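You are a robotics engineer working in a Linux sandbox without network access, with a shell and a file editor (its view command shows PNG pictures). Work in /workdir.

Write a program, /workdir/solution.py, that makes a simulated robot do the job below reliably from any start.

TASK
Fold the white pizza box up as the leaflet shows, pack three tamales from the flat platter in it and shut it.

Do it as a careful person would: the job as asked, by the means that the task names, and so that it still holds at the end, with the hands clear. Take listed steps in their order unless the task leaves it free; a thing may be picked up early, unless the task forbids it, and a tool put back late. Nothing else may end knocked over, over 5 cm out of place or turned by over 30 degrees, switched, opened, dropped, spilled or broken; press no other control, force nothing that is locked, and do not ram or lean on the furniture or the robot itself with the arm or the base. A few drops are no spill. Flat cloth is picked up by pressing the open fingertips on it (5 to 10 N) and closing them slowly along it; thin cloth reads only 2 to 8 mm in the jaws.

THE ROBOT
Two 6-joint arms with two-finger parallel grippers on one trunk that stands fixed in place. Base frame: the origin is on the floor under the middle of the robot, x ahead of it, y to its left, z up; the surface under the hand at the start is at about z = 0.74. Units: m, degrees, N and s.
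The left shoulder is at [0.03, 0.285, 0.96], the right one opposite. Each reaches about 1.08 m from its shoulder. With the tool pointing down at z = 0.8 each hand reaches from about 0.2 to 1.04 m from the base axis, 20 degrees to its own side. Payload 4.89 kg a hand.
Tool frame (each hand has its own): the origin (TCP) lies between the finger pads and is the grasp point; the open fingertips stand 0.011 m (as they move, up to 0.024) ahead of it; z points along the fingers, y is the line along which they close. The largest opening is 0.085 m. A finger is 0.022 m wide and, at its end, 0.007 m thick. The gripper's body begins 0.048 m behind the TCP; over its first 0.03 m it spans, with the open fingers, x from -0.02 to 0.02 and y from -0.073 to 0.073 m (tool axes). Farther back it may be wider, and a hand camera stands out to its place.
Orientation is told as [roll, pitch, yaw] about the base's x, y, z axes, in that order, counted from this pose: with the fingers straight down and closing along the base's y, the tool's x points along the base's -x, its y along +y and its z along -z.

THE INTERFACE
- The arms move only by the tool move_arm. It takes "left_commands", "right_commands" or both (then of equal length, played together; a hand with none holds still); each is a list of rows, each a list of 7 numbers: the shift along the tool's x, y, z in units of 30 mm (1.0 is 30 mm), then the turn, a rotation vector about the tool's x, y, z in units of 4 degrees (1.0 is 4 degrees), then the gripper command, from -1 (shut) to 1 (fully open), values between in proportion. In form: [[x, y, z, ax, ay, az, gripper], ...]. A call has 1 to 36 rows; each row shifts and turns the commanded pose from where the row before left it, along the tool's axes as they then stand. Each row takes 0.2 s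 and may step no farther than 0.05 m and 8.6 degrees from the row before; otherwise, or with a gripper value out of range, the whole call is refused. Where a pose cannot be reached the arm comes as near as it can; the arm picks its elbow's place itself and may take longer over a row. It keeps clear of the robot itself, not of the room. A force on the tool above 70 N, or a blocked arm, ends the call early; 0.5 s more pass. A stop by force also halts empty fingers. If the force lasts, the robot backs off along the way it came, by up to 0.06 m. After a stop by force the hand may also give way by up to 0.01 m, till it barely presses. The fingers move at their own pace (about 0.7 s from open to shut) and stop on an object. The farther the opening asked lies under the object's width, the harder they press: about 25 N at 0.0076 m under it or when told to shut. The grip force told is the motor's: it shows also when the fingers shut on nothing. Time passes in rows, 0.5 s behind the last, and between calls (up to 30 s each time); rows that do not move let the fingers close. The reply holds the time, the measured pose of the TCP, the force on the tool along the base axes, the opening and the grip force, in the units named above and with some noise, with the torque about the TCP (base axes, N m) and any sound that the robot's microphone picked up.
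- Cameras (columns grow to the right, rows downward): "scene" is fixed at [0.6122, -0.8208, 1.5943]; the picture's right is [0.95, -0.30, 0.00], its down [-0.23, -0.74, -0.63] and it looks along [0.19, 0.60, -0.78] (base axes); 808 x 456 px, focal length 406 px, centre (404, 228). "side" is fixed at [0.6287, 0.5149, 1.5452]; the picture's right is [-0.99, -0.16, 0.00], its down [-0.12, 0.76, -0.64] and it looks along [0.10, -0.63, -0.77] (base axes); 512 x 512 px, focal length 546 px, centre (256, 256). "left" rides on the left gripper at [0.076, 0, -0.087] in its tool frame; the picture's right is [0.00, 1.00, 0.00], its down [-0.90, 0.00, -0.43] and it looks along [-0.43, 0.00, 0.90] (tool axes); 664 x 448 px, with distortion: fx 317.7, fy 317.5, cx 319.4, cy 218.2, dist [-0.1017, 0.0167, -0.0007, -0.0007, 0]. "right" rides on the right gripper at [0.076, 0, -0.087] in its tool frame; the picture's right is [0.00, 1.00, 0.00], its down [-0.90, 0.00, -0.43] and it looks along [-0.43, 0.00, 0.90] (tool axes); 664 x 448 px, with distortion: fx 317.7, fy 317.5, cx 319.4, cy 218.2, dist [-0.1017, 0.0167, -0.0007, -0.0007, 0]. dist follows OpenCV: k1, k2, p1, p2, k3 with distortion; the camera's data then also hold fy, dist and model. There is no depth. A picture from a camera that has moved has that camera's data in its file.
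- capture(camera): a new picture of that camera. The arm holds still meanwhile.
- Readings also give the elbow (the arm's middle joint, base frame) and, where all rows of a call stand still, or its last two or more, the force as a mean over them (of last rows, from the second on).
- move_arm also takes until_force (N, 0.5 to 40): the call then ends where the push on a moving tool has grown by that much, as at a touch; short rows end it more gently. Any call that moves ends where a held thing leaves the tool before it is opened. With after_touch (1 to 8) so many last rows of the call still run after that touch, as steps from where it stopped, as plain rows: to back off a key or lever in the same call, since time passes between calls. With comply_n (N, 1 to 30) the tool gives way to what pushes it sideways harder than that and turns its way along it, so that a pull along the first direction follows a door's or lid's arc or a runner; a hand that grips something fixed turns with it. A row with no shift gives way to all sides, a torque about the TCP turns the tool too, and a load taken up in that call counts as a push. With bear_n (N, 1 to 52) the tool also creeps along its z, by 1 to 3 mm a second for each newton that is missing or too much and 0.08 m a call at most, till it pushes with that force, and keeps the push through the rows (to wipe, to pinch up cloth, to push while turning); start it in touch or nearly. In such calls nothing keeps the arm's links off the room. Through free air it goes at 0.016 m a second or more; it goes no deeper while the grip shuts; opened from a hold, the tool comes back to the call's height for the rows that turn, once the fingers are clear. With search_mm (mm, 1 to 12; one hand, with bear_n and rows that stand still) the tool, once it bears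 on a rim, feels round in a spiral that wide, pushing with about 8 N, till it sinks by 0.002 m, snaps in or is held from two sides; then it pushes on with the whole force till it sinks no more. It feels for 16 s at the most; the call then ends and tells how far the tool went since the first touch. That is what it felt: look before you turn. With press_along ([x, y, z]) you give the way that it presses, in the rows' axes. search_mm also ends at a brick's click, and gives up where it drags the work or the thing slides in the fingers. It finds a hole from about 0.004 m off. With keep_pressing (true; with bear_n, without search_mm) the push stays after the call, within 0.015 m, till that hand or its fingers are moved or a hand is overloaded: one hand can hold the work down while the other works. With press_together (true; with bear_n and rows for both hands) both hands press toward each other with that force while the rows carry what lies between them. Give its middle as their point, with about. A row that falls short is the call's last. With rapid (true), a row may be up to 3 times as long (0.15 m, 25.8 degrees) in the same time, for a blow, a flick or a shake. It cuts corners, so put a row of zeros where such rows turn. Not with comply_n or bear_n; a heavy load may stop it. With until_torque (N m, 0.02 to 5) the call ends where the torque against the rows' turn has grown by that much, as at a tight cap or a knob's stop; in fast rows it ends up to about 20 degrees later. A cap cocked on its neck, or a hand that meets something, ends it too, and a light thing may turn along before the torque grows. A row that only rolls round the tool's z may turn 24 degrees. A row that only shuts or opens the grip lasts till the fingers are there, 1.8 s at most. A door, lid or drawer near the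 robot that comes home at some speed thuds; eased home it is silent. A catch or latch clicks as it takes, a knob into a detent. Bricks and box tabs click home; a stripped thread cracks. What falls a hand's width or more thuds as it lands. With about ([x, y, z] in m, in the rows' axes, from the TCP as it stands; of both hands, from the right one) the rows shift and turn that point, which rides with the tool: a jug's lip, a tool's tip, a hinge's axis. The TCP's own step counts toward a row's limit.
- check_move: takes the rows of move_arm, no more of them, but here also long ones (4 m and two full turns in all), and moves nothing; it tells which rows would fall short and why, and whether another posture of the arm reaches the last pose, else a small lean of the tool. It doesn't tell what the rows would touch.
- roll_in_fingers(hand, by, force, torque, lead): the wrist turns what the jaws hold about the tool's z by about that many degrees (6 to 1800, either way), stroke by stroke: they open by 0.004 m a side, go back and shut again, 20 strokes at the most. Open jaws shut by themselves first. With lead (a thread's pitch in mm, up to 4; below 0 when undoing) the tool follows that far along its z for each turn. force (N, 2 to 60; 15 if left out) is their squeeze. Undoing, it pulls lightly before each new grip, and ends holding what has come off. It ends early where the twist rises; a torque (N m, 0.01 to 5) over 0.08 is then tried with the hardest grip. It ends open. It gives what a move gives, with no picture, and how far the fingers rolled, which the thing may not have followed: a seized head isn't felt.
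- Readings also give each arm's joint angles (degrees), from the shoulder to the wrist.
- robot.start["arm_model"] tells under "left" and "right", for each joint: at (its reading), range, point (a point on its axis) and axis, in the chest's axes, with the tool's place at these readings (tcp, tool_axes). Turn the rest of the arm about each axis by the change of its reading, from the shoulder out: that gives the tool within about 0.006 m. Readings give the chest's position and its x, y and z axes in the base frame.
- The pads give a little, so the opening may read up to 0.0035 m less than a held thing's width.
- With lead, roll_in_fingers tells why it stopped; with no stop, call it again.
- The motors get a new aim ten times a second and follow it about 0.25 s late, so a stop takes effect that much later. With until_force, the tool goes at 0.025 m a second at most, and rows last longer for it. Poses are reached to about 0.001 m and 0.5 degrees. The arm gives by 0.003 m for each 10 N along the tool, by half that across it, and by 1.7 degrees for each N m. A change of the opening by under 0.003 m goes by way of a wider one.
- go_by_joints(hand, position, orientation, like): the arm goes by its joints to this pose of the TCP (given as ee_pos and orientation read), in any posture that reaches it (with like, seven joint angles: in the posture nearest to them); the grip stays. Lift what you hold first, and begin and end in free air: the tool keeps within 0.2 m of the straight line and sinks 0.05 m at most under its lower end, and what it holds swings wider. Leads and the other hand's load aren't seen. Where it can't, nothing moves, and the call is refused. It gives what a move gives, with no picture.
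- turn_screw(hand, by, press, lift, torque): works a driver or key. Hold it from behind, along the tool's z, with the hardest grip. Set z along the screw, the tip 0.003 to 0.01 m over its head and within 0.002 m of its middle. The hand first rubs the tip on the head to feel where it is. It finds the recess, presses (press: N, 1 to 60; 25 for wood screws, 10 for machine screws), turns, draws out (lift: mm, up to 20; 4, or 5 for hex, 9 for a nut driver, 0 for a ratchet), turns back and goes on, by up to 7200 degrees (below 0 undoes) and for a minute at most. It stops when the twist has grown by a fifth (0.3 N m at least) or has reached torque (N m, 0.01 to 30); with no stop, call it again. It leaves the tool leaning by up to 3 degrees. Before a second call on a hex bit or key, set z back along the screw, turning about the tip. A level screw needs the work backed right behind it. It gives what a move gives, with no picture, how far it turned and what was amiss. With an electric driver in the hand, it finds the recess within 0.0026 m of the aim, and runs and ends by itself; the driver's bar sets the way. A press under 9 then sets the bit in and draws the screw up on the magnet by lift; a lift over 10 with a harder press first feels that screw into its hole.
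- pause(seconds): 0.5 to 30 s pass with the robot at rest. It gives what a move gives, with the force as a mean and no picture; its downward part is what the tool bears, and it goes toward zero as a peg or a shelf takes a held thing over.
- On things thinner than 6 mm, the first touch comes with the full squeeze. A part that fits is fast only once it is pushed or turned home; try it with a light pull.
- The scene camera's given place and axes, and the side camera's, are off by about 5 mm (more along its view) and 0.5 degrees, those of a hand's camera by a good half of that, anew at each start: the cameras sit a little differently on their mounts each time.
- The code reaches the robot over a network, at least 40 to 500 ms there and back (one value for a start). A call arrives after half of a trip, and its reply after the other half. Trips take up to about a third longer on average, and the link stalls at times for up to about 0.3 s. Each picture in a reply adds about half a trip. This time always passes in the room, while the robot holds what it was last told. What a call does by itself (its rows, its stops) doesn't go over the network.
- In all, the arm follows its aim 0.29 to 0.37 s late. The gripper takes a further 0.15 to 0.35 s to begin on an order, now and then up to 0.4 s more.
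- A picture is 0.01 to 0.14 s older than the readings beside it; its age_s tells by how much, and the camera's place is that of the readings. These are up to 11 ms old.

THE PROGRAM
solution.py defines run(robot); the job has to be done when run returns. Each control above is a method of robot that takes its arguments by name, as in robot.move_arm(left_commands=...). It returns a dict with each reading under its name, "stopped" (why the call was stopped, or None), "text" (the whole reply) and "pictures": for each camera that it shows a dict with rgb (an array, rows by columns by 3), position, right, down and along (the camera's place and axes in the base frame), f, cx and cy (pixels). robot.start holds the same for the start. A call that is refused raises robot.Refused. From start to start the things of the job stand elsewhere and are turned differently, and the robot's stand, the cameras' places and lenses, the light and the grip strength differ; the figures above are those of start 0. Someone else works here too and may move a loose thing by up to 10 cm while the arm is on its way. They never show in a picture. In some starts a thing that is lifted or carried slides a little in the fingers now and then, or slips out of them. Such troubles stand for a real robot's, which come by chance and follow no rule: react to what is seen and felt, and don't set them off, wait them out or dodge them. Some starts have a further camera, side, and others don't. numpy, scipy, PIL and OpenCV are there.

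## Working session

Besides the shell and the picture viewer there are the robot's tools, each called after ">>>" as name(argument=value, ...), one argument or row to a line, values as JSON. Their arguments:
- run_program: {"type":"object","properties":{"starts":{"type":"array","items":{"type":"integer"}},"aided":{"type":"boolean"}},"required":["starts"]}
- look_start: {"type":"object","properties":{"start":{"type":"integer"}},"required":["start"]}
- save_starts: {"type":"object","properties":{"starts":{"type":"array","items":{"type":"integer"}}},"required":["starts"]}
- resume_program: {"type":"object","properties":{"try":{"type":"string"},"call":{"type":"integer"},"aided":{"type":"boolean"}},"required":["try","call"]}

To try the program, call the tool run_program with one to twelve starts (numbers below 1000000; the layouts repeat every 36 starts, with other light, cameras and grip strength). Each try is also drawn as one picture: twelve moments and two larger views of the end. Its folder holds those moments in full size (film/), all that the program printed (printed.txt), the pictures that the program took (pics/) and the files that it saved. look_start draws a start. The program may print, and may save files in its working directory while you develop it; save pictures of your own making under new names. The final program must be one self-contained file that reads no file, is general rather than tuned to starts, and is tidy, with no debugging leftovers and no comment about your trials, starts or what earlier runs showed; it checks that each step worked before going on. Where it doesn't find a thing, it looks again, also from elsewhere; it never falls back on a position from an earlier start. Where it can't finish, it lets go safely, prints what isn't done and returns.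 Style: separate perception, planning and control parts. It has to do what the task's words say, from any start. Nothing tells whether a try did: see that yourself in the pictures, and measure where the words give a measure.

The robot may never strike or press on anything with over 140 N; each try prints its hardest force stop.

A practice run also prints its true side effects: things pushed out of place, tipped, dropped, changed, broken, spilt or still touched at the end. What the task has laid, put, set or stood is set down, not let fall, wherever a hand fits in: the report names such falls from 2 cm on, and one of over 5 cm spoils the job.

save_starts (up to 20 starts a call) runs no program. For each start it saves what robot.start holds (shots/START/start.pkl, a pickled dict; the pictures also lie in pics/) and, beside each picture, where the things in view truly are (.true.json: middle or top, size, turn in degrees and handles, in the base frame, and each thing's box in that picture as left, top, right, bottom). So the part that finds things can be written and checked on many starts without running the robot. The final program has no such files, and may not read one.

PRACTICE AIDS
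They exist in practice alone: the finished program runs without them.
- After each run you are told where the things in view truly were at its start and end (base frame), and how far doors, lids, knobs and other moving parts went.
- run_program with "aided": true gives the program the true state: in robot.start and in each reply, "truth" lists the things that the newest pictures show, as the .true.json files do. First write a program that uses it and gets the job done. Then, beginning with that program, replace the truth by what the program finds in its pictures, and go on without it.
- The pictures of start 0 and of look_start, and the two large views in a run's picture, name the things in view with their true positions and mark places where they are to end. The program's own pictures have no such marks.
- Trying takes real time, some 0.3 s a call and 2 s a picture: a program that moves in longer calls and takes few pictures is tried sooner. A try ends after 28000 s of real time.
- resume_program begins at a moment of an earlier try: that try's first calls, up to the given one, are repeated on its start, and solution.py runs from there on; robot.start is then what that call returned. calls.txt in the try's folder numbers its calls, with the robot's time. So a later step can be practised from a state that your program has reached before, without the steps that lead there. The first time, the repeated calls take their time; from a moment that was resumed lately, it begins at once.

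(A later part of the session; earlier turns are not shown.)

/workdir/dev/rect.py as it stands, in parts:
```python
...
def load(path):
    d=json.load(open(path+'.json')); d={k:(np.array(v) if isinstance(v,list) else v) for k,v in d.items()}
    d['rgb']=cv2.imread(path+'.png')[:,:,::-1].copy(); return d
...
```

```bash
cd /workdir; cat src/d_control.py dev/job.py
```

```text
# ========================================================================= control


class Arms:
    """Moves both hands through poses given in the base frame."""

    ROWS_PER_CALL = 36

    def __init__(self, robot):
        self.robot = robot
        self.reading = robot.start
        self.aim = {h: (*self.measured(h), self.opening(h)) for h in HANDS}

    def measured(self, hand):
        axes = Rotation.from_euler("xyz", self.reading[hand + "_orientation"], degrees=True)
        return np.array(self.reading[hand + "_ee_pos"]), axes.as_matrix() @ TOOL_DOWN

    def opening(self, hand):
        return 1000 * self.reading[hand + "_opening"]

    def force(self, hand):
        return np.array(self.reading[hand + "_ft_force"])

    def adopt(self, hand):
        """Count further rows from where the hand really is."""
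        self.aim[hand] = (*self.measured(hand), self.aim[hand][2])

    def wait(self, seconds):
        self.reading = self.robot.pause(seconds=seconds)

    def raised(self, hand, mm):
        position, axes, opening = self.aim[hand]
        return position + UP * mm / 1000, axes, opening

    def move(self, ways, step=45.0, exact=(), carrying=False, **options):
        """Play the hands' lists of poses together, in rows of at most `step` mm.

        Long rows end a millimetre or two off, so the hands named in `exact` end with short ones.
        Returns whether a touch asked for with until_force ended the move.
        """
        steps = step if isinstance(step, dict) else dict.fromkeys(ways, step)
        paths = {h: self._subdivide(h, poses, steps[h], h in exact) for h, poses in ways.items()}
        if self._play(paths, carrying, options):
            return True
        astray = [h for h in ways if h in exact and np.linalg.norm(self.force(h)) < 2.5
                  and np.linalg.norm(self.measured(h)[0] - self.aim[h][0]) > 0.0014]
        if astray:
            goals = {h: self.aim[h] for h in astray}
            self.aim.update({h: (self.measured(h)[0], *goals[h][1:]) for h in astray})
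            self._play({h: self._subdivide(h, [goals[h]], 3.0, True) for h in astray}, carrying, {})
        return False

    def _play(self, paths, carrying, options):
        count = max(map(len, paths.values()))
        paths = {h: path + path[-1:] * (count - len(path)) for h, path in paths.items()}
        for first in range(0, count, self.ROWS_PER_CALL):
            part = {h: path[first:first + self.ROWS_PER_CALL] for h, path in paths.items()}
            self.reading = self.robot.move_arm(
                **{h + "_commands": self._rows(h, path) for h, path in part.items()}, **options)
            self.aim.update({h: path[-1] for h, path in part.items()})
            stopped = self.reading["stopped"] or self._fell_short()
            if not stopped:
                continue
            wanted = dict(self.aim)
            for hand in HANDS:
                self.adopt(hand)
            if "until_force" in options and "as was asked" in stopped:
                return True
            if "left the tool" not in stopped or carrying:
                raise Trouble(stopped)
            row = min(count - 1, first + int(re.search(r"row (\d+)", stopped).group(1)))
            rest = {h: paths[h][row:] if h in paths else [wanted[h]] for h in HANDS}
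            return self._play({h: self._subdivide(h, path[:1], 3.0, False) + path[1:] for h, path in rest.items()},
                              carrying, options)
        return False

    def _fell_short(self):
        return next((f"{key}: {text}" for key, text in self.reading.items()
                     if isinstance(text, str) and key != "text" and "short by" in text), None)

    def _subdivide(self, hand, poses, step, exact, step_degrees=8.4):
        position, axes, _ = self.aim[hand]
        path = []
        for goal, goal_axes, opening in poses:
            swing = Rotation.from_matrix(axes.T @ goal_axes).as_rotvec()
            count = int(np.ceil(max(0.5, 1000 * np.linalg.norm(goal - position) / step,
                                    np.degrees(np.linalg.norm(swing)) / step_degrees)))
            path += [(position + (goal - position) * t, axes @ Rotation.from_rotvec(swing * t).as_matrix(), opening)
                     for t in np.arange(1, count + 1) / count]
            position, axes = goal, goal_axes
        if exact:
            back = next((p - position for p, _, _ in [self.aim[hand], *path][::-1]
                         if np.linalg.norm(p - position) > 0.001), UP * 0.002)
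            back *= min(1.0, 0.004 / np.linalg.norm(back))
            path[-1:] = [(position + back * t, *path[-1][1:]) for t in (1.0, 0.75, 0.5, 0.25, 0.0)]
        return path

    def _rows(self, hand, path):
        position, axes, _ = self.aim[hand]
        rows = []
        for goal, goal_axes, opening in path:
            shift = axes.T @ (goal - position) / 0.03
            swing = Rotation.from_matrix(axes.T @ goal_axes).as_rotvec(degrees=True) / 4
            grip = np.clip(2 * opening / MAX_OPENING - 1, -1, 1)
            rows.append([float(x) for x in (*shift, *swing, grip)])
            position, axes = goal, goal_axes
        return rows


STIFF=1.65
def slack(h,pose):
    p,R=pose[:2]
    sg=1 if h=='left' else -1; W=p-R[:,2]*0.242-np.array([0.06,0.42*sg,0.96]); r=np.hypot(W[0],W[1])
    a=np.arctan2(W[1],W[0])+sg*np.arcsin(0.1333/r); n=np.array([-np.sin(a),np.cos(a),0]); d=np.array([np.cos(a),np.sin(a),0])
    x=np.cross(n,R[:,2]); x/=np.linalg.norm(x); x*=np.sign(x@d); P=W-0.0997*x
    return 1000*(0.8172-np.hypot(P@d,P[2]))
def reach_lean(B,h,make,lean=(0,0)):
    to=B.local([0.06,0.42 if h=='left' else -0.42,0.74])[:2]; to=unit(to-B.local(make(lean)[0][0])[:2])
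    for extra in range(0,31,3):
        l=np.array(lean)+to*extra
        if min(slack(h,p) for p in make(l))>10: return l
    raise Trouble('reach')
def low(B,u,v,z,lean,camera,opening=0.):
    """pose whose lowest fingertip corner is at height z"""
    R=B.hand(u,v,z,lean,camera)[1]
    return B.hand(u,v,z+11*abs(R[2,0])+(7+opening/2)*abs(R[2,1]),lean,camera,opening)
class Job:
    def __init__(s,A): s.A=A; s.see()
    def see(s):
        s.B=truebox(s.A.reading); s.near=1 if s.B.axes[0,0]<0 else -1; return s.B
    def look(s,tag):
        import pickle
        if ECHO: return
        out=[]
        for h in HANDS:
            r=s.A.robot.capture(camera=h); s.A.reading=r; out.append((h,r['pictures'][h],{k:v for k,v in r.items() if k!='pictures'}))
        s.nl=getattr(s,'nl',0)+1; pickle.dump(out,open(f'look_{s.nl:02d}_{tag}.pkl','wb'))
    def at_end(s,e): return 'right' if e*s.near>0 else 'left'
    def go(s,h,*poses,step=45.,exact=False,**kw): return s.A.move({h:list(poses)},step,(h,) if exact else (),**kw)
    def holder(s,h,v,lean,u=0):
        B=s.B; e=np.sign(lean); l=reach_lean(B,h,lambda l:[low(B,u,v,z,l,(0,e)) for z in(80,-20)],(0,lean))
        return lambda z=None,force=0,du=0: low(B,u+du,v,CARD-force/STIFF if z is None else z,l,(0,e))
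    def press(s,h,H,force):
        s.go(h,H(8),exact=True); s.go(h,H(force=force*0.7),step=2.5); f=s.A.force(h)[2]
        p=s.A.raised(h,-np.clip((force-f)/2.2,-5,8)); s.go(h,p,step=1.5); return p
    def drag(s,c,yaw):
        A=s.A; B=s.see(); dy=wrap(yaw-B.yaw); m=s.near
        P=lambda B,z:{'left':low(B,0,-110*m,z,(10*m,-20*m),(m,0)),'right':low(B,0,110*m,z,(0,5*m),(m,0))}
        seq=lambda *Ps:{h:[p[h] for p in Ps] for h in HANDS}
        A.move(seq(P(B,70),P(B,15)),exact=HANDS); A.move(seq(P(B,-7)),8); tell(A,'press')
        n=int(max(np.linalg.norm(np.array(c)-B.origin[:2])/0.008,abs(dy)/2))+1
        Bs=[Frame(B.origin+(np.array([*c,0.74])-B.origin)*t,B.yaw+dy*t) for t in np.linspace(0,1,n+1)[1:]]
        A.move(seq(*[P(b,-7) for b in Bs+Bs[-1:]])); tell(A,'dragged')
        A.move(seq(P(Bs[-1],10),P(Bs[-1],80)),exact=HANDS); tell(A,'up')
    deep=-2; pw=7
    def edge_lift(s,h,P,width,deep,bite=8,top=56,step=3):
        A=s.A; s.see(); r=width-bite
        s.go(h,P(width+7,12),step=30); s.go(h,P(width+4,deep),P(r,deep),step=3)
        tell(A,f'push {deep} z={1000*(A.measured(h)[0][2]-0.74)-24:.1f}')
        s.go(h,*[P(r*cosd(a),deep+r*sind(a)) for a in np.linspace(0,top,9)[1:]],step=step); tell(A,'lift')
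        return np.linalg.norm(A.force(h))>2
    def flank(s,side,first,hinge,width,vh,over,hold=5):
        A=s.A; B=s.see(); m=s.near; tip=min(32,width-15); rr=tip+2
        P=lambda u,z,dv=35: s.B.hand(side*(hinge+u+11),vh+m*dv,z,camera=(m,0))
        H=s.holder('left',vh,-28*m)
        if first: A.move({'left':[H(80)],'right':[P(width+7,80)]})
        else: s.go('right',P(width+7,80))
        s.look('flank')
        if first: A.move({'left':[H(12)],'right':[P(width+7,12)]},exact=HANDS)
        else: s.go('right',P(width+7,12),exact=True)
        if first: s.press('left',H,26)
        for k in range(4):
            ok=s.edge_lift('right',P,width,deep=-6 if side*m>0 and k<2 else s.deep)
            s.go('right',P(width-12,width-7,50),P(width+10,28,70),P(width+6,3,70),step=25); tell(A,'rel')
            if ok: break
        B=s.see(); s.look('lifted')
        arc=lambda b:P(rr*cosd(b)+1.5*sind(b),1.5+rr*sind(b)-1.5*cosd(b),70)
        s.go('right',*[P(width*cosd(a)+1.5*sind(a),np.clip(width*sind(a)-15,3,tip),70) for a in range(20,91,10)],*[arc(b) for b in np.linspace(90,over,8)[1:]])
        A.wait(hold); tell(A,'held')
        s.go("right",arc(140),arc(120),arc(100),P(24,40,70),P(34,80,70)); tell(A,'rel')
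        if not first: s.go('left',H(8),H(80)); s.look('flanked')
    def sides(s,over=161):
        for i,side in enumerate((1,-1)): s.flank(side,i==0,SIDE_HINGE,SIDE_WIDTH,-35*s.near,over)
    def wings(s,over=144):
        for i,side in enumerate((1,-1)): s.flank(side,i==0,WING_HINGE,WING_WIDTH,238-35*s.near,over)
    ez=9
    def ear_path(s,side,e,peak,lean):
        out=[]; hu=87.5
        for phi in list(np.arange(-20,peak-8,20))+[peak,120,100,80,60]:
            n=np.array([cosd(phi),sind(phi)]); t=np.array([-sind(phi),cosd(phi)])
            c=np.array([hu,88.1])+t*42+n*(1.5+11*abs(n[0])+9*abs(n[1])+(18 if phi==-20 else 0))
            k=np.clip((phi-100)/40,0,1); l=lean+(0,0); l[0]+=k*(-side*max(0,10+side*l[0]))
            out.append((np.array([side*c[0],e*c[1]])-np.tan(np.radians(l))*12*(1-k),22+(s.ez-22)*k,l))
        f=lambda o,z=None:s.B.hand(*o[0],z or o[1],o[2],(s.near,0))
        return [f(out[0],80),f(out[0])]+[f(o) for o in out]+[f(out[-1],80)]
    def ears(s,e,peak=165):
        A=s.A; B=s.see(); push,hold=s.at_end(e),s.at_end(-e); H=s.holder(hold,-15*e,-24*e)
        for side in (1,-1):
            ws=s.ear_path(side,e,peak,reach_lean(B,push,lambda l:s.ear_path(side,e,peak,np.array(l,float))))
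            if side==1:
                A.move({hold:[H(80)],push:ws[:1]},exact=HANDS); s.look('ear'); s.press(hold,H,14)
            s.go(push,*ws[:-5],*ws[-6:-5]*5,step=30); tell(A,'ear')
            s.go(push,*ws[-5:]); tell(A,'rel')
        s.go(hold,H(8),H(80)); s.look('eared')
    def front_up(s):
        A=s.A; B=s.see(); L=FRONT_LENGTH; push,hold=s.at_end(-1),s.at_end(1); H=s.holder(hold,15,24)
        P=lambda d,z: s.B.hand(0,-(91.6+d+11),z,camera=(0,-1))
        A.move({push:[P(L+7,80)],hold:[H(80)]}); s.look('front'); A.move({push:[P(L+7,12)],hold:[H(12)]}); s.press(hold,H,26)
        for k in range(4):
            ok=s.edge_lift(push,P,L,s.deep,5.5,54,4)
            s.go(push,P(L-22,L*0.75),P(L+12,60),step=30); tell(A,'rel')
            if ok: break
    def roll(s):
        A=s.A; B=s.see(); L=FRONT_LENGTH; push=s.at_end(-1); cam=(s.near,0)
        F=lambda v,z,w=45: B.hand(35*s.near,v-(w/2+7),z,camera=cam,opening=w)
        def U(a,rho,lean,w):
            p=np.array([-91.6-rho*cosd(a),rho*sind(a)])+(w/2+7)*np.array([-cosd(lean),-sind(lean)])
            return B.hand(35*s.near,*p,(0,-lean),cam,w)
        s.look('raised'); s.go(push,U(28,L+28,20,0),U(6,L+12,40,0))
        s.go(push,*[U(a,np.interp(a,(7,45,89),(92,92,100)),np.interp(a,(45,89),(40,0)),np.interp(a,(35,75),(0,45))) for a in (7,12,18,24,30,36,42,48,54,60,66,72,78,84,89)],step=15)
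        s.go(push,F(-93,105),step=2); tell(A,'up')
        R=lambda t:F(-93+(53-t*.2)*sind(t),55+(53-t*.2)*cosd(t)+1.5*sind(t))
        for ts in ((10,20,30),(40,50,60),(70,80,90)): s.go(push,*map(R,ts),step=4); tell(A,f'roll{ts[-1]}')
        for vz in (((-58,50),(-59,44)),((-61,38),(-63,30))): s.go(push,*[F(*p) for p in vz],step=4); tell(A,f'roll{vz[-1]}')
    def pinch(s):
        A=s.A; B=s.see(); push,hold=s.at_end(-1),s.at_end(1); m=s.near; cam=(m,0)
        G=lambda w,z,B=B: B.hand(35*m,-88.2,z,camera=cam,opening=w)
        T=lambda z,v=-86: B.hand(-62*m,v,z,(-5*m,29),(0,1))
        s.look('rolled')
        for k in range(3):
            s.go(push,G(36,24),G(34,19),G(30,17),G(30,17),step=4)
            s.go(push,*[G(w,z) for w,z in ((26,18),(22,19.5),(18,21),(14,22.5),(10,24),(4,24)) for _ in range(2)],step=4); tell(A,f'pinch {A.opening(push):.1f}')
            if A.opening(push)>12 and k<2: continue
            if A.aim[hold][0][2]<0.80: s.go(hold,A.raised(hold,25),step=10); s.go(hold,T(95,15))
            s.go(hold,T(80),T(68),exact=True); tell(A,'over')
            ok=False
            for z,zz in ((52,24),(45,21),(39,18),(33,15)):
                A.move({hold:[T(z)],push:[G(s.pw,zz)]},{hold:2,push:1}); tell(A,f'press{z} {A.opening(push):.1f}')
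                if ok: break
                ok='heard' in A.reading
            s.zz=zz
            s.go(hold,T(68),step=8)
            if ok: break
        s.go(hold,T(90),T(110,40),B.hand(0,200,120,(0,10),(0,1))); tell(A,'off')
    def shift(s,c,yaw):
        A=s.A; m=s.near; hd=s.at_end(-1); N=Frame([*c,0.74],yaw); G=lambda w,z: N.hand(35*m,-88.2,z,camera=(m,0),opening=w)
        s.go(hd,G(4,s.zz+1),step=12); s.go(hd,*[G(40,s.zz+1)]*3,G(40,110)); tell(A,'carried'); s.look('locked')
    def flap(s,over=170,hold=4):
        A=s.A; B=s.see(); W=FLAP_WIDTH; push,hd=s.at_end(1),s.at_end(-1); H=s.holder(hd,215,-28)
        P=lambda d,z: s.B.hand(0,FLAP_HINGE+d+11,z,camera=(0,1))
        A.move({push:[P(W+7,80)],hd:[H(80)]}); s.look('flap'); A.move({push:[P(W+7,12)],hd:[H(12)]}); s.press(hd,H,28)
        for k in range(4):
            ok=s.edge_lift(push,P,W,s.deep)
            s.go(push,P(W-12,W-7),P(W+10,28),P(W+6,3),step=25); tell(A,'rel')
            if ok: break
        s.see(); tip=30; rr=32; arc=lambda b:P(rr*cosd(b)+1.5*sind(b),1.5+rr*sind(b)-1.5*cosd(b))
        s.go(push,*[P(W*cosd(a)+1.5*sind(a),np.clip(W*sind(a)-15,3,tip)) for a in range(20,91,10)],*[arc(b) for b in np.linspace(90,over,9)[1:]])
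        A.wait(hold); tell(A,'held')
        s.go(push,*[arc(b) for b in (150,130,110,90,70) if b<over],P(34,40),P(44,80)); tell(A,'rel')
        s.go(hd,H(8),H(80)); s.look('flapped')
    def lid_up(s):
        A=s.A; B=s.see(); push,hd=s.at_end(1),s.at_end(-1); m=s.near
        G=lambda w,z: B.hand(-30*m,-88.2,z,camera=(m,0),opening=w)
        def C(t,w,back=0):
            d=np.array([cosd(t),sind(t)]); a=45-t
            p=np.array([91.6,1.5])+d*(148+min(1.5,t/6))+np.array([-d[1],d[0]])*24+back*np.array([sind(a),cosd(a)])
            return B.hand(82*m,*p,(0,a),(0,1),w)
        A.move({hd:[G(40,90)],push:[C(0,40,90)]}); s.look('lid'); A.move({hd:[G(40,28)],push:[C(0,40)]},exact=HANDS); A.move({hd:[G(0,28)]*4,push:[C(0,0)]*4}); tell(A,f'grip {A.opening(push):.1f}')
        s.go(push,*[C(t,0) for t in range(4,73,4)],step=12); tell(A,'lifted')
        s.go(push,*[C(t,0) for t in range(66,33,-6)],*[C(34,40)]*4,C(34,40,70),step=30); tell(A,'rel')
    def on_lid(s,bw,lid,rho,lean=40):
        t=bw+lid; n=np.array([sind(t),-cosd(t)])
        p=np.array([91.6,1.5])+53*np.array([cosd(bw),sind(bw)])+rho*np.array([cosd(t),sind(t)])+n*(1.5+11*abs(sind(t-90-(90-lean))))
        return s.B.hand(0,*p,(0,lean),(0,1))
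    def lid_over(s,back=84):
        A=s.A; B=s.see(); push,hd=s.at_end(1),s.at_end(-1); cam=(s.near,0)
        P=lambda v,z: B.hand(0,v,z,(0,40),(0,1))
        s.go(push,P(300,230),P(360,140),P(335,30))
        s.go(push,*[s.on_lid(a,0,150+a/9) for a in range(12,91,6)],step=25); tell(A,'back up')
        s.go(push,*[s.on_lid(90,t,160-t/4) for t in range(5,36,5)],step=15); tell(A,'lid35')
        G=lambda w,z,v=-88.2: B.hand(-30*s.near,v,z,camera=cam,opening=w)
        s.go(hd,G(36,28),G(36,28),G(36,28),G(36,66,-92),G(36,70,-200))
        for t0,t1 in ((35,55),(55,70),(70,76),(76,82),(82,90)):
            s.go(push,*[s.on_lid(np.interp(t,(35,65,82,90),(90,back,back,90)),t+90-np.interp(t,(35,65,82,90),(90,back,back,90)),150) for t in np.arange(t0+2,t1+.1,2)],step=6); tell(A,f'lid{t1}')
            if np.linalg.norm(A.force(push))>15: raise Trouble('lid jam')
    def carry(s,c,yaw):
        A=s.A; B=s.see(); hd=s.at_end(-1); cam=(s.near,0); G=lambda B,w,z: B.hand(0,-88.2,z,camera=cam,opening=w); N=Frame([*c,0.74],yaw)
        s.go(hd,G(B,40,110),G(B,40,28),exact=True); s.go(hd,*[G(B,0,28)]*4)
        s.go(hd,G(N,0,28),step=12,exact=True); s.go(hd,*[G(N,40,28)]*3,G(N,40,110)); tell(A,'carried')
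    def pack(s,tams):
        A=s.A; h='left'
        for (c,yaw),v in zip(tams,(-42,10,62)):
            yaw=wrap(2*(yaw-180))/2+180; T=Frame([*c[:2],0.74],yaw)
            l=reach_lean(T,h,lambda l:[T.hand(0,0,z,l,(1,0),40) for z in (15,90)]); K=lambda z,w:T.hand(0,0,z,l,(1,0),w)
            s.go(h,K(110,60)); s.look('pick'); s.go(h,K(50,60)); s.go(h,K(17,60),step=15,exact=True); s.go(h,*[(K(17,38)[0],K(17,38)[1],0)]*4); tell(A,f'grip {A.opening(h):.1f} {A.reading["left_grip_force"]}')
            s.go(h,A.raised(h,80),step=20); A.wait(1); tell(A,f'up {A.opening(h):.1f}')
            w=A.opening(h); B=s.see(); Q=lambda z,o:(*B.hand(0,v,z,l*s.near,(s.near,0),w)[:2],o)
            s.go(h,Q(95,0),step=30); s.look('place'); s.go(h,Q(20,0),step=12,exact=True); t=s.go(h,Q(6,0),step=2,until_force=3); tell(A,f'down {t} {B.local(A.measured(h)[0]).round(1)}')
            p,R,_=A.aim[h]; s.go(h,*[(p,R,w+7)]*4); s.go(h,A.raised(h,30),step=6); s.go(h,A.raised(h,70)); tell(A,'left'); s.look('placed')
            log([(s.B.local(t['centre']).round(0),t['yaw']) for t in A.reading['truth'] if t['name']=='tamale'])
    def on_flap(s,lid,fl,r=24,lean=16,dv=0,dz=0):
        t=90+lid; f=t+fl
        c=np.array([91.6,54.5])+LID_LENGTH*np.array([cosd(t),sind(t)])+r*np.array([cosd(f),sind(f)])+1.5*np.array([sind(f),-cosd(f)])
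        return s.B.hand(0,*(c+11*np.array([-cosd(lean),-sind(lean)])+(dv,dz)),(0,-lean),(0,-1))
    def shut(s,fl=104,give=4):
        A=s.A; B=s.see(); push,hd=s.at_end(1),s.at_end(-1); cam=(s.near,0)
        P=lambda v,z: B.hand(0,v,z,(0,40),(0,1))
        s.look('lidup'); s.go(push,P(300,230),P(380,140),P(380,60),P(335,30))
        s.go(push,*[s.on_lid(a,0,150+a/9) for a in range(12,91,6)],step=25); tell(A,'back up')
        G=lambda w,z,v=-88.2: B.hand(-30*s.near,v,z,camera=cam,opening=w)
        s.go(push,*[s.on_lid(90,t,160) for t in (5,10)],step=15)
        s.go(hd,G(36,28),G(36,28),G(36,28),G(36,66,-92),G(36,80,-170),s.on_flap(58,50,dv=-70,dz=0))
        s.go(push,*[s.on_lid(90,t,160-t/2) for t in range(15,61,3)],step=15); tell(A,'lid60'); s.look('lid60'); s.see()
        s.go(hd,s.on_flap(60,50,dv=-40,dz=30),s.on_flap(60,50,dz=20),s.on_flap(60,50),step=20,exact=True); tell(A,'over flap')
        s.go(hd,s.on_flap(62,58),step=3); tell(A,'taken')
        K=lambda dv,z=35: s.B.hand(0,93.1+11*cosd(40)+dv,z,(0,40),(0,1))
        s.go(push,A.raised(push,25),K(40,110),K(30),K(0),step=30,exact=True); tell(A,'backstop')
        s.go(hd,*[s.on_flap(np.interp(f,(58,85,fl),(62,68,71)),f,dv=give*(f-58)/(fl-58)) for f in np.linspace(58,fl,9)[1:]],step=3); tell(A,'bent')
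        s.go(hd,s.on_flap(79,fl,dv=give),step=3); tell(A,'tucked'); s.look('tucked')
        s.go(push,K(30),K(30,100),s.on_lid(90,66,120),s.on_lid(90,76,120),step=30,exact=True); tell(A,'on top'); s.see()
        s.go(push,s.on_lid(90,80,120),step=2); s.go(hd,s.on_flap(79,fl,dv=-15),s.on_flap(79,fl,dv=-50,dz=30),step=10); tell(A,'left off'); s.look('leftoff')
        s.go(push,s.on_lid(90,86,120),s.on_lid(90,92,120),step=3); tell(A,'pressed')
        s.go(push,A.raised(push,10),A.raised(push,100),step=20); A.wait(5); s.look('end'); tell(A,'end')
```

```bash
cd /workdir; cat dev/e15.py dev/devkit.py mk.py lg.sh dev/vt.py dev/v1.py dev/v2.py
```

```text
def run(robot):
    A=make_arms(robot); J=Job(A); k=variant('e')%4; wing,flap,fl=((165,92,104),(165,92,101),(167,85,104),(165,95,108))[k]
    try:
        J.drag((0.66,-0.195),178); J.look('dragged'); J.sides(); J.ears(1); J.ears(-1); J.front_up(); J.roll(); J.pinch()
        if angles(A.reading).get('WT',90)<80: raise Trouble('not locked')
        J.shift((0.675,-0.115),180); J.wings(wing); J.flap(flap,1)
        J.go('right',J.B.hand(0,350,150,(0,10),camera=(0,1)))
        J.pack([((0.725,0.111),137),((0.78,0.162),131),((0.835,0.214),136)])
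        J.lid_up(); J.shut(fl)
        A.move({'left':[J.B.hand(0,-200,200,camera=(0,-1))],'right':[J.B.hand(0,200,200,camera=(0,1))]}); A.wait(20); J.look('final'); A.reading=A.robot.capture(camera='scene'); tell(A)
    except Trouble as e: tell(A,'TROUBLE'); log(e); J.look('trouble')

SH={'right side':'RS','left side':'LS','right front ear':'RF','left front ear':'LF','right back ear':'RB','left back ear':'LB','front wall':'FW','wall top':'WT','inner wall':'IW','back wall':'BW','lid':'LID','right lid wing':'RW','left lid wing':'LW','lid flap':'FL'}
PIV={'right side':(86.5,0),'left side':(-86.5,0),'front wall':(0,-91.6),'back wall':(0,91.6)}
LOG=[]; NCALL=[0]; STATES={}; ECHO=False
def truebox(r):
    T={t['name'][16:]:t for t in r['truth'] if t['name'].startswith('white pizza box')}
    a=[(0,0)];b=[T['']['centre'][:2]]
    for n,uv in PIV.items():
        if n in T: a.append(uv); b.append(T[n]['pivot'][:2])
    a=np.array(a)/1000; b=np.array(b); y0=np.radians(T['']['yaw'])
    H=(a-a.mean(0)).T@(b-b.mean(0))+0.01*np.array([[np.cos(y0),np.sin(y0)],[0,0]])
    y=np.arctan2(H[0,1]-H[1,0],H[0,0]+H[1,1]); R=np.array([[np.cos(y),-np.sin(y)],[np.sin(y),np.cos(y)]])
    return Frame([*(b.mean(0)-R@a.mean(0)),0.74],np.degrees(y))
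def angles(r): return {SH[t['name'][16:]]:t['now'] for t in r.get('truth',[]) if t['name'][16:] in SH}
def log(*a):
    s=' '.join(map(str,a)); LOG.append(s)
    if ECHO: print(s)
    else: open('log.txt','a').write(s+'\n')
def tell(A,tag=''):
    r=A.reading; an=angles(r); o=[f'{k}={an[k]:.0f}' for k in SH.values() if k in an and abs(an[k])>1.5]
    b=[f"{t['centre'][0]*1000:.0f},{t['centre'][1]*1000:.0f},{t['yaw']:.0f}"+(f",t{t['tilt']}" if t['tilt'] else '') for t in r.get('truth',[]) if t['name']=='white pizza box']
    f=lambda h:','.join(f'{x:.0f}' if abs(x)>3 else f'{x:.1f}' for x in r[h+'_ft_force'])
    snd=[f'{k}:{v}' for k,v in r.items() if 'sound' in k or 'heard' in k or 'microphone' in k]
    log(f"#{NCALL[0]} {r['time_s']:.0f}s [{tag}]",*b,*o,'|L',f('left'),'|R',f('right'),*snd)
class Spy:
    def __init__(s,r): s._r=r; s.start=r.start; s.Refused=r.Refused
    def __getattr__(s,k):
        def f(**kw):
            r=getattr(s._r,k)(**kw); NCALL[0]+=1
            ex={a:b for a,b in r.items() if isinstance(b,(str,list)) and b and not a.startswith(('left_','right_','chest','text','truth','left joints','right joints'))}
            if ex: log(f'#{NCALL[0]}',str(ex)[:160])
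            return r
        return f
_move=Arms.move; _adopt=Arms.adopt; RESID=[]
def _m(s,*a,**k):
    try: return _move(s,*a,**k)
    finally:
        STATES[NCALL[0]]={h:(v[0].tolist(),v[1].tolist(),float(v[2])) for h,v in s.aim.items()}
        if not ECHO: open('states.txt','a').write(repr((NCALL[0],STATES[NCALL[0]]))+'\n')
def _a(s,h):
    p,R=s.measured(h)
    if not ECHO: open('resid.txt','a').write(f"{NCALL[0]} {h} {np.round((p-s.aim[h][0])*1000,1)} {np.round(Rotation.from_matrix(R@s.aim[h][1].T).as_rotvec(degrees=True),2)}\n")
    _adopt(s,h)
Arms.move=_m; Arms.adopt=_a
RESUME=None
def make_arms(robot):
    A=Arms(Spy(robot))
    if RESUME:
        NCALL[0]=RESUME[0]; A.aim={h:(np.array(v[0]),np.array(v[1]),v[2]) for h,v in RESUME[1].items()}
        for h in HANDS:
            d=(A.measured(h)[0]-A.aim[h][0])*1000; log('resume',h,d.round(1))
            if np.linalg.norm(d)>5 and np.linalg.norm(A.force(h))<4: A.adopt(h)
    return A

def variant(tag):
    import os
    for k in range(99):
        try: os.mkdir(f'/tmp/var_{tag}_{k}'); log('variant',k); return k
        except FileExistsError: pass
#!/usr/bin/env python3
"""mk.py [try:call] files... -> solution.py"""
import sys,glob,py_compile
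a=sys.argv[1:]; res=''
if ':' in a[0]:
    t,c=a.pop(0).split(':'); S={}
    for l in open(f'/workdir/runs/{t}/states.txt'): k,v=eval(l); S[k]=v
    k=max(k for k in S if k<=int(c)); res=f'\nRESUME={(int(c),S[k])!r}\n'
open('/workdir/solution.py','w').write(''.join(open(f).read() for f in a)+res); py_compile.compile('/workdir/solution.py',doraise=True)
#!/bin/bash
sed -E 's/RS=(89|90) LS=(89|90) (RF=(89|90) )?(LF=(89|90) )?//; s/FW=(89|90) WT=(90|91|92) IW=(88|89|90) //' runs/$1/log.txt
import sys,time,pickle,glob,json; np=None
for _f in ('src/a_geometry.py','src/b_box.py','src/c_perception.py'): exec(open('/workdir/'+_f).read())
np.set_printoptions(precision=2,suppress=True,linewidth=160)
NM={'right side':('side',1),'left side':('side',-1),'right front ear':('ear',1,-1),'left front ear':('ear',-1,-1),'right back ear':('ear',1,1),'left back ear':('ear',-1,1),'front wall':'front','wall top':'top','inner wall':'inner','back wall':'back','lid':'lid','right lid wing':('wing',1),'left lid wing':('wing',-1),'lid flap':'flap'}
PIV={'right side':(86.5,0),'left side':(-86.5,0),'front wall':(0,-91.6),'back wall':(0,91.6)}
def tbox(truths,prev=None):
    T={t['name'][16:]:t for tr in truths for t in tr if t['name'].startswith('white pizza box')}
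    ang=dict(prev.angles) if prev else {}
    ang.update({NM[n]:t['now'] for n,t in T.items() if n in NM})
    if '' not in T: return Box(prev.frame,ang)
    a=[(0,0)];b=[T['']['centre'][:2]]
    for n,uv in PIV.items():
        if n in T: a.append(uv); b.append(T[n]['pivot'][:2])
    if 'lid' in T and abs(ang.get('back',0))<2:
        for n,uv in {'lid':(0,144.6),'lid flap':(0,317.5)}.items():
            if n in T and abs(ang['lid'])<2: a.append(uv); b.append(T[n]['pivot'][:2])
    a=np.array(a)/1000; b=np.array(b); y0=np.radians(T['']['yaw'])
    H=(a-a.mean(0)).T@(b-b.mean(0))+0.005*np.array([[np.cos(y0),np.sin(y0)],[0,0]])
    y=np.arctan2(H[0,1]-H[1,0],H[0,0]+H[1,1]); R=np.array([[np.cos(y),-np.sin(y)],[np.sin(y),np.cos(y)]])
    return Box(Frame([*(b.mean(0)-R@a.mean(0)),0.74],np.degrees(y)),ang)
def err(b,t): return np.array([*t.frame.local(b.frame.origin)[:2],wrap(b.frame.yaw-t.frame.yaw)])
def draw(view,box,sc=1.5,reach=1.0):
    im=view.picture['rgb'].copy(); im=(im*(0.6+0.4*view.clear[...,None])).astype(np.uint8); im=cv2.resize(im,None,fx=sc,fy=sc,interpolation=cv2.INTER_CUBIC); r=Rims(view,box); o,f=r.measure(reach)
    for p,ok,c in zip(r.pixels,f,BLANK.is_cut[r.rim]): cv2.circle(im,tuple(np.int32(((p+.5)*sc-.5)*16)),20,((0,255,0) if c else (0,200,255)) if ok else (255,0,0),-1,cv2.LINE_AA,4)
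    return im
def sheet(F,cols,path='/workdir/pics/a.png'):
    F=F+[F[0]*0]*(-len(F)%cols); cv2.imwrite(path,np.vstack([np.hstack(F[i:i+cols]) for i in range(0,len(F),cols)])[:,:,::-1])
exec(open('/workdir/dev/vt.py').read())
LY=pickle.load(open('/workdir/dev/layouts.pkl','rb')); F=[]
for s in [1,2,3,4,5,6,7,8,9,10,11,29]:
    o=pickle.load(open(f'/workdir/runs/013_start{s}/survey.pkl','rb')); M={h:Lens() for h in HANDS}
    mk=lambda:[View(p,M[c],85) for c,p,r in o]; V=mk(); T=tbox([r['truth'] for c,p,r in o]); t0=time.time()
    f=locate_box(V[:2],Box(Frame([0.8,-0.12,0.74],180)),reach=290,swing=180); t1=time.time()
    for v in V[:2]: learn_tint(v,f.box)
    V=mk(); g=Fit(V,f.box,lenses=M.values(),reaches=(8,5,3,2,1,1)); t2=time.time()
    e=find_table_edge(V[:2],0.74); P=find_platter(V[:2],0.74,e); t3=time.time(); tm=find_tamales(V[:2],0.74,e); t4=time.time()
    te=[]
    for t in tm:
        k=min(LY[s]['tam'],key=lambda a:np.hypot(*(t.origin[:2]-a[:2]))); te.append(np.round([*t.local([*k[:2],0])[:2],wrap(2*(k[2]-t.yaw))/2]).astype(int).tolist())
    print(s,err(g.box,T),f'{f.share:.2f} {g.share:.2f} {e-LY[s]["edge"]:.3f}',M['left'].tint,M['right'].tint,te,np.diff([t0,t1,t2,t3,t4]))
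    im=V[0].picture['rgb'].copy(); im2=V[1].picture['rgb'].copy()
    for v,i in ((V[0],im),(V[1],im2)):
        for p in v.project(P[::3]): cv2.circle(i,tuple(np.int32(p)),0,(255,0,255))
    F.append(cv2.resize(im2 if s%2 else im,None,fx=.6,fy=.6,interpolation=cv2.INTER_AREA))
sheet(F,4)
exec(open('/workdir/dev/vt.py').read())
def looks(run):
    out=[]; prev=None
    for f in sorted(glob.glob(f'/workdir/runs/{run}/look_*.pkl')):
        o=pickle.load(open(f,'rb')); tag=f.split('look_')[1][:-4]; prev=tbox([r['truth'] for c,p,r in o],prev)
        op={'rolled':(45,0),'locked':(40,0),'pick':(60,0),'place':(38,0),'placed':(45,0),'lid':(40,40),'lidup':(10,40)}.get(tag[3:],(0,0))
        out.append((tag,o,prev,op))
    return out
if __name__=='__main__':
  RES=[]
  for run in sys.argv[1:]:
    L=looks(run); M={h:np.zeros(6) for h in HANDS}; mk=lambda l:[View(p,c,w,M[c]) for (c,p,r),w in zip(l[1],l[3])]
    g=Fit(mk(L[0])+mk(L[1]),L[0][2],calibrate=True,reaches=(8,5,3,2,1,1)); print(run,err(g.box,L[0][2]),M,g.share); F=[]
    for l in L:
        tag,o,T,op=l; V=mk(l); loose=[n for n,a in T.angles.items() if abs(a)>3]; t0=time.time()
        f=Fit(V,T.changed(2,-2,0.5),loose)
        if len(sys.argv)==2: print(tag,err(f.box,T),f.found,f'{f.share:.2f} {f.pose_doubt:.1f} {time.time()-t0:.2f}s',' '.join(f"{''.join(map(str,n)).replace('1','').replace(' ','')}:{f.box.angles[n]-T.angles[n]:.0f}" for n in loose if f.doubt[n]<3 and abs(f.box.angles[n]-T.angles[n])>1.5))
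        if int(tag[:2]) in (6,8,11,14,21,30): F.append(draw(V[1 if int(tag[:2]) in (8,11) else 0],f.box,0.95))
        if f.pose_doubt<1:
          for v in V:
            r=Rims(v,f.box); of,fo=r.measure(3); RES.append(np.column_stack([r.rim,of/r.per_mm,r.per_mm,fo]))
    sheet(F,3)
  pickle.dump(np.vstack(RES),open('/tmp/res.pkl','wb'))
```

```bash
cd /workdir; nproc; ls runs | tail -30; ls runs/028_start0 | head -60; python3 - <<'E'
import pickle,numpy as np
LY=pickle.load(open('dev/layouts.pkl','rb'))
for s in range(36):
    l=LY[s]; print(s,{k:(np.round(v,3).tolist() if not isinstance(v,dict) else v) for k,v in l.items()})
E
```

```text
2
013_start9
014_start0
015_start0
016_start0
017_start0
018_start0
019_start0
020_start0
021_start0
022_start0
023_start0
024_start0
024_start36
024_start72
025_start0
025_start108
025_start36
025_start72
026_start0
026_start108
026_start36
026_start72
027_start0
027_start108
027_start36
027_start72
028_start0
028_start108
028_start36
028_start72
calls.txt
film
film.png
log.txt
look_01_dragged.pkl
look_02_flank.pkl
look_03_lifted.pkl
look_04_flank.pkl
look_05_lifted.pkl
look_06_flanked.pkl
look_07_ear.pkl
look_08_eared.pkl
look_09_ear.pkl
look_10_eared.pkl
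look_11_front.pkl
look_12_raised.pkl
look_13_rolled.pkl
look_14_locked.pkl
look_15_flank.pkl
look_16_lifted.pkl
look_17_flank.pkl
look_18_lifted.pkl
look_19_flanked.pkl
look_20_flap.pkl
look_21_flapped.pkl
look_22_pick.pkl
look_23_place.pkl
look_24_placed.pkl
look_25_pick.pkl
look_26_place.pkl
look_27_placed.pkl
look_28_pick.pkl
look_29_place.pkl
look_30_placed.pkl
look_31_lid.pkl
look_32_lidup.pkl
look_33_lid60.pkl
look_34_tucked.pkl
look_35_leftoff.pkl
look_36_end.pkl
pics
printed.txt
resid.txt
solution.py
states.txt
0 {'edge': 0.574, 'box': [0.751, -0.257, -171.0], 'tam': [[0.725, 0.111, 137.0], [0.835, 0.214, 136.0], [0.78, 0.162, 131.0]], 'platter': [[0.809, 0.292], [0.912, 0.183], [0.751, 0.032], [0.648, 0.142]]}
1 {'edge': 0.616, 'box': [0.76, -0.084, 160.0], 'tam': [[0.881, 0.356, -50.0], [0.76, 0.267, -51.0], [0.82, 0.311, -56.0]], 'platter': [[0.865, 0.437], [0.953, 0.316], [0.776, 0.186], [0.687, 0.307]]}
2 {'edge': 0.662, 'box': [0.845, -0.123, 146.0], 'tam': [[0.917, 0.254, 141.0], [0.868, 0.198, 136.0], [0.818, 0.142, 142.0]], 'platter': [[0.884, 0.33], [0.997, 0.231], [0.851, 0.066], [0.739, 0.165]]}
3 {'edge': 0.612, 'box': [0.781, -0.102, 146.0], 'tam': [[0.78, 0.176, 115.0], [0.92, 0.229, 114.0], [0.85, 0.202, 109.0]], 'platter': [[0.926, 0.311], [0.979, 0.171], [0.774, 0.093], [0.721, 0.234]]}
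4 {'edge': 0.664, 'box': [0.825, -0.168, 178.0], 'tam': [[0.856, 0.215, 35.0], [0.901, 0.155, 40.0], [0.81, 0.275, 41.0]], 'platter': [[0.729, 0.257], [0.849, 0.348], [0.982, 0.173], [0.862, 0.082]]}
5 {'edge': 0.664, 'box': [0.78, 0.052, 175.0], 'tam': [[0.982, 0.244, -162.0], [0.964, 0.317, -168.0], [0.946, 0.389, -163.0]], 'platter': [[0.865, 0.405], [1.01, 0.441], [1.063, 0.228], [0.918, 0.192]]}
6 {'edge': 0.612, 'box': [0.745, -0.103, 165.0], 'tam': [[0.925, 0.29, 140.0], [0.823, 0.181, 141.0], [0.874, 0.235, 135.0]], 'platter': [[0.894, 0.367], [1.004, 0.264], [0.854, 0.104], [0.744, 0.206]]}
7 {'edge': 0.616, 'box': [0.763, -0.062, -160.0], 'tam': [[0.776, 0.33, -111.0], [0.844, 0.299, -116.0], [0.913, 0.268, -110.0]], 'platter': [[0.975, 0.322], [0.914, 0.185], [0.713, 0.276], [0.775, 0.413]]}
8 {'edge': 0.562, 'box': [0.812, -0.187, 144.0], 'tam': [[0.769, 0.152, -144.0], [0.69, 0.279, -145.0], [0.729, 0.215, -150.0]], 'platter': [[0.608, 0.269], [0.735, 0.348], [0.851, 0.162], [0.724, 0.082]]}
9 {'edge': 0.668, 'box': [0.841, -0.178, 158.0], 'tam': [[0.851, 0.237, -131.0], [0.793, 0.284, -126.0], [0.909, 0.19, -125.0]], 'platter': [[0.984, 0.226], [0.889, 0.109], [0.718, 0.248], [0.813, 0.365]]}
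10 {'edge': 0.56, 'box': [0.71, -0.215, 173.0], 'tam': [[0.843, 0.136, 18.0], [0.868, 0.065, 23.0], [0.818, 0.207, 24.0]], 'platter': [[0.736, 0.215], [0.877, 0.265], [0.95, 0.057], [0.809, 0.007]]}
11 {'edge': 0.564, 'box': [0.795, -0.225, 174.0], 'tam': [[0.854, 0.113, -18.0], [0.882, 0.183, -23.0], [0.909, 0.253, -17.0]], 'platter': [[0.852, 0.313], [0.992, 0.258], [0.911, 0.053], [0.772, 0.108]]}
12 {'edge': 0.616, 'box': [0.769, -0.18, -151.0], 'tam': [[0.772, 0.233, 44.0], [0.82, 0.175, 38.0], [0.868, 0.118, 43.0]], 'platter': [[0.692, 0.212], [0.807, 0.308], [0.948, 0.139], [0.833, 0.043]]}
13 {'edge': 0.614, 'box': [0.737, -0.105, -171.0], 'tam': [[0.891, 0.323, -17.0], [0.864, 0.253, -23.0], [0.837, 0.183, -18.0]], 'platter': [[0.834, 0.383], [0.974, 0.329], [0.894, 0.123], [0.754, 0.177]]}
14 {'edge': 0.566, 'box': [0.697, -0.225, 163.0], 'tam': [[0.863, 0.139, -119.0], [0.93, 0.104, -113.0], [0.796, 0.174, -114.0]], 'platter': [[0.995, 0.155], [0.926, 0.022], [0.731, 0.123], [0.8, 0.256]]}
15 {'edge': 0.604, 'box': [0.779, -0.097, -158.0], 'tam': [[0.92, 0.119, -29.0], [0.999, 0.246, -28.0], [0.96, 0.182, -34.0]], 'platter': [[0.954, 0.315], [1.081, 0.236], [0.965, 0.049], [0.838, 0.129]]}
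16 {'edge': 0.564, 'box': [0.859, -0.248, 180.0], 'tam': [[0.754, 0.193, -172.0], [0.767, 0.119, -166.0], [0.741, 0.266, -167.0]], 'platter': [[0.661, 0.288], [0.809, 0.314], [0.847, 0.097], [0.699, 0.071]]}
17 {'edge': 0.614, 'box': [0.819, -0.176, 165.0], 'tam': [[0.916, 0.302, 157.0], [0.882, 0.234, 152.0], [0.849, 0.167, 158.0]], 'platter': [[0.864, 0.366], [0.998, 0.3], [0.901, 0.102], [0.766, 0.169]]}
18 {'edge': 0.608, 'box': [0.743, -0.191, -164.0], 'tam': [[0.812, 0.19, 55.0], [0.749, 0.231, 61.0], [0.874, 0.149, 60.0]], 'platter': [[0.945, 0.192], [0.863, 0.067], [0.679, 0.188], [0.761, 0.313]]}
19 {'edge': 0.606, 'box': [0.821, -0.1, -175.0], 'tam': [[0.764, 0.313, -129.0], [0.82, 0.263, -134.0], [0.875, 0.212, -128.0]], 'platter': [[0.952, 0.244], [0.851, 0.133], [0.688, 0.281], [0.789, 0.392]]}
20 {'edge': 0.608, 'box': [0.794, -0.188, -154.0], 'tam': [[0.74, 0.223, -115.0], [0.872, 0.152, -114.0], [0.806, 0.188, -120.0]], 'platter': [[0.938, 0.202], [0.867, 0.07], [0.674, 0.174], [0.745, 0.306]]}
21 {'edge': 0.564, 'box': [0.749, -0.223, 165.0], 'tam': [[0.779, 0.173, -24.0], [0.807, 0.242, -18.0], [0.751, 0.103, -19.0]], 'platter': [[0.751, 0.303], [0.89, 0.247], [0.807, 0.043], [0.668, 0.099]]}
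22 {'edge': 0.566, 'box': [0.793, -0.224, 177.0], 'tam': [[0.834, 0.169, -49.0], [0.888, 0.22, -43.0], [0.779, 0.117, -44.0]], 'platter': [[0.862, 0.299], [0.965, 0.19], [0.805, 0.039], [0.702, 0.148]]}
23 {'edge': 0.56, 'box': [0.771, -0.221, 137.0], 'tam': [[0.918, 0.137, -95.0], [0.844, 0.148, -101.0], [0.769, 0.16, -96.0]], 'platter': [[0.964, 0.206], [0.941, 0.057], [0.724, 0.091], [0.746, 0.239]]}
24 {'edge': 0.576, 'box': [0.724, -0.243, 168.0], 'tam': [[0.947, 0.201, 128.0], [0.824, 0.115, 129.0], [0.886, 0.158, 123.0]], 'platter': [[0.933, 0.282], [1.019, 0.16], [0.838, 0.034], [0.753, 0.156]]}
25 {'edge': 0.566, 'box': [0.713, -0.234, 147.0], 'tam': [[0.76, 0.198, 113.0], [0.692, 0.167, 119.0], [0.828, 0.229, 118.0]], 'platter': [[0.829, 0.312], [0.891, 0.175], [0.691, 0.084], [0.629, 0.221]]}
26 {'edge': 0.654, 'box': [0.794, -0.102, -174.0], 'tam': [[0.952, 0.258, 119.0], [0.888, 0.219, 125.0], [1.016, 0.296, 124.0]], 'platter': [[1.008, 0.379], [1.085, 0.25], [0.896, 0.137], [0.819, 0.265]]}
27 {'edge': 0.602, 'box': [0.771, -0.14, -180.0], 'tam': [[0.808, 0.215, 32.0], [0.767, 0.277, 38.0], [0.85, 0.152, 37.0]], 'platter': [[0.685, 0.265], [0.81, 0.348], [0.932, 0.165], [0.807, 0.082]]}
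28 {'edge': 0.562, 'box': [0.775, -0.2, 172.0], 'tam': [[0.703, 0.108, -18.0], [0.757, 0.248, -17.0], [0.73, 0.178, -23.0]], 'platter': [[0.7, 0.308], [0.84, 0.254], [0.76, 0.048], [0.62, 0.102]]}
29 {'edge': 0.616, 'box': [0.753, -0.199, 0.0], 'tam': [[0.956, 0.241, 88.0], [0.881, 0.248, 83.0], [0.806, 0.256, 89.0]], 'platter': [[0.998, 0.312], [0.983, 0.163], [0.764, 0.185], [0.779, 0.334]]}
30 {'edge': 0.562, 'box': [0.835, -0.236, 176.0], 'tam': [[0.847, 0.149, -42.0], [0.799, 0.092, -37.0], [0.895, 0.207, -36.0]], 'platter': [[0.86, 0.282], [0.975, 0.186], [0.834, 0.017], [0.719, 0.113]]}
31 {'edge': 0.564, 'box': [0.736, -0.179, -170.0], 'tam': [[0.851, 0.2, -164.0], [0.828, 0.272, -159.0], [0.875, 0.129, -158.0]], 'platter': [[0.746, 0.281], [0.888, 0.328], [0.957, 0.119], [0.814, 0.072]]}
32 {'edge': 0.606, 'box': [0.775, -0.036, -148.0], 'tam': [[0.908, 0.3, -170.0], [0.917, 0.226, -175.0], [0.926, 0.151, -169.0]], 'platter': [[0.829, 0.326], [0.978, 0.344], [1.005, 0.125], [0.856, 0.107]]}
33 {'edge': 0.562, 'box': [0.74, -0.155, -178.0], 'tam': [[0.783, 0.27, -125.0], [0.901, 0.178, -124.0], [0.842, 0.224, -130.0]], 'platter': [[0.975, 0.216], [0.883, 0.097], [0.709, 0.232], [0.801, 0.351]]}
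34 {'edge': 0.556, 'box': [0.789, -0.215, 166.0], 'tam': [[0.829, 0.144, 85.0], [0.755, 0.154, 80.0], [0.681, 0.164, 86.0]], 'platter': [[0.874, 0.214], [0.854, 0.065], [0.636, 0.094], [0.656, 0.243]]}
35 {'edge': 0.61, 'box': [0.788, -0.103, 143.0], 'tam': [[0.722, 0.166, -30.0], [0.804, 0.292, -29.0], [0.763, 0.229, -35.0]], 'platter': [[0.76, 0.362], [0.886, 0.28], [0.766, 0.096], [0.64, 0.178]]}
```

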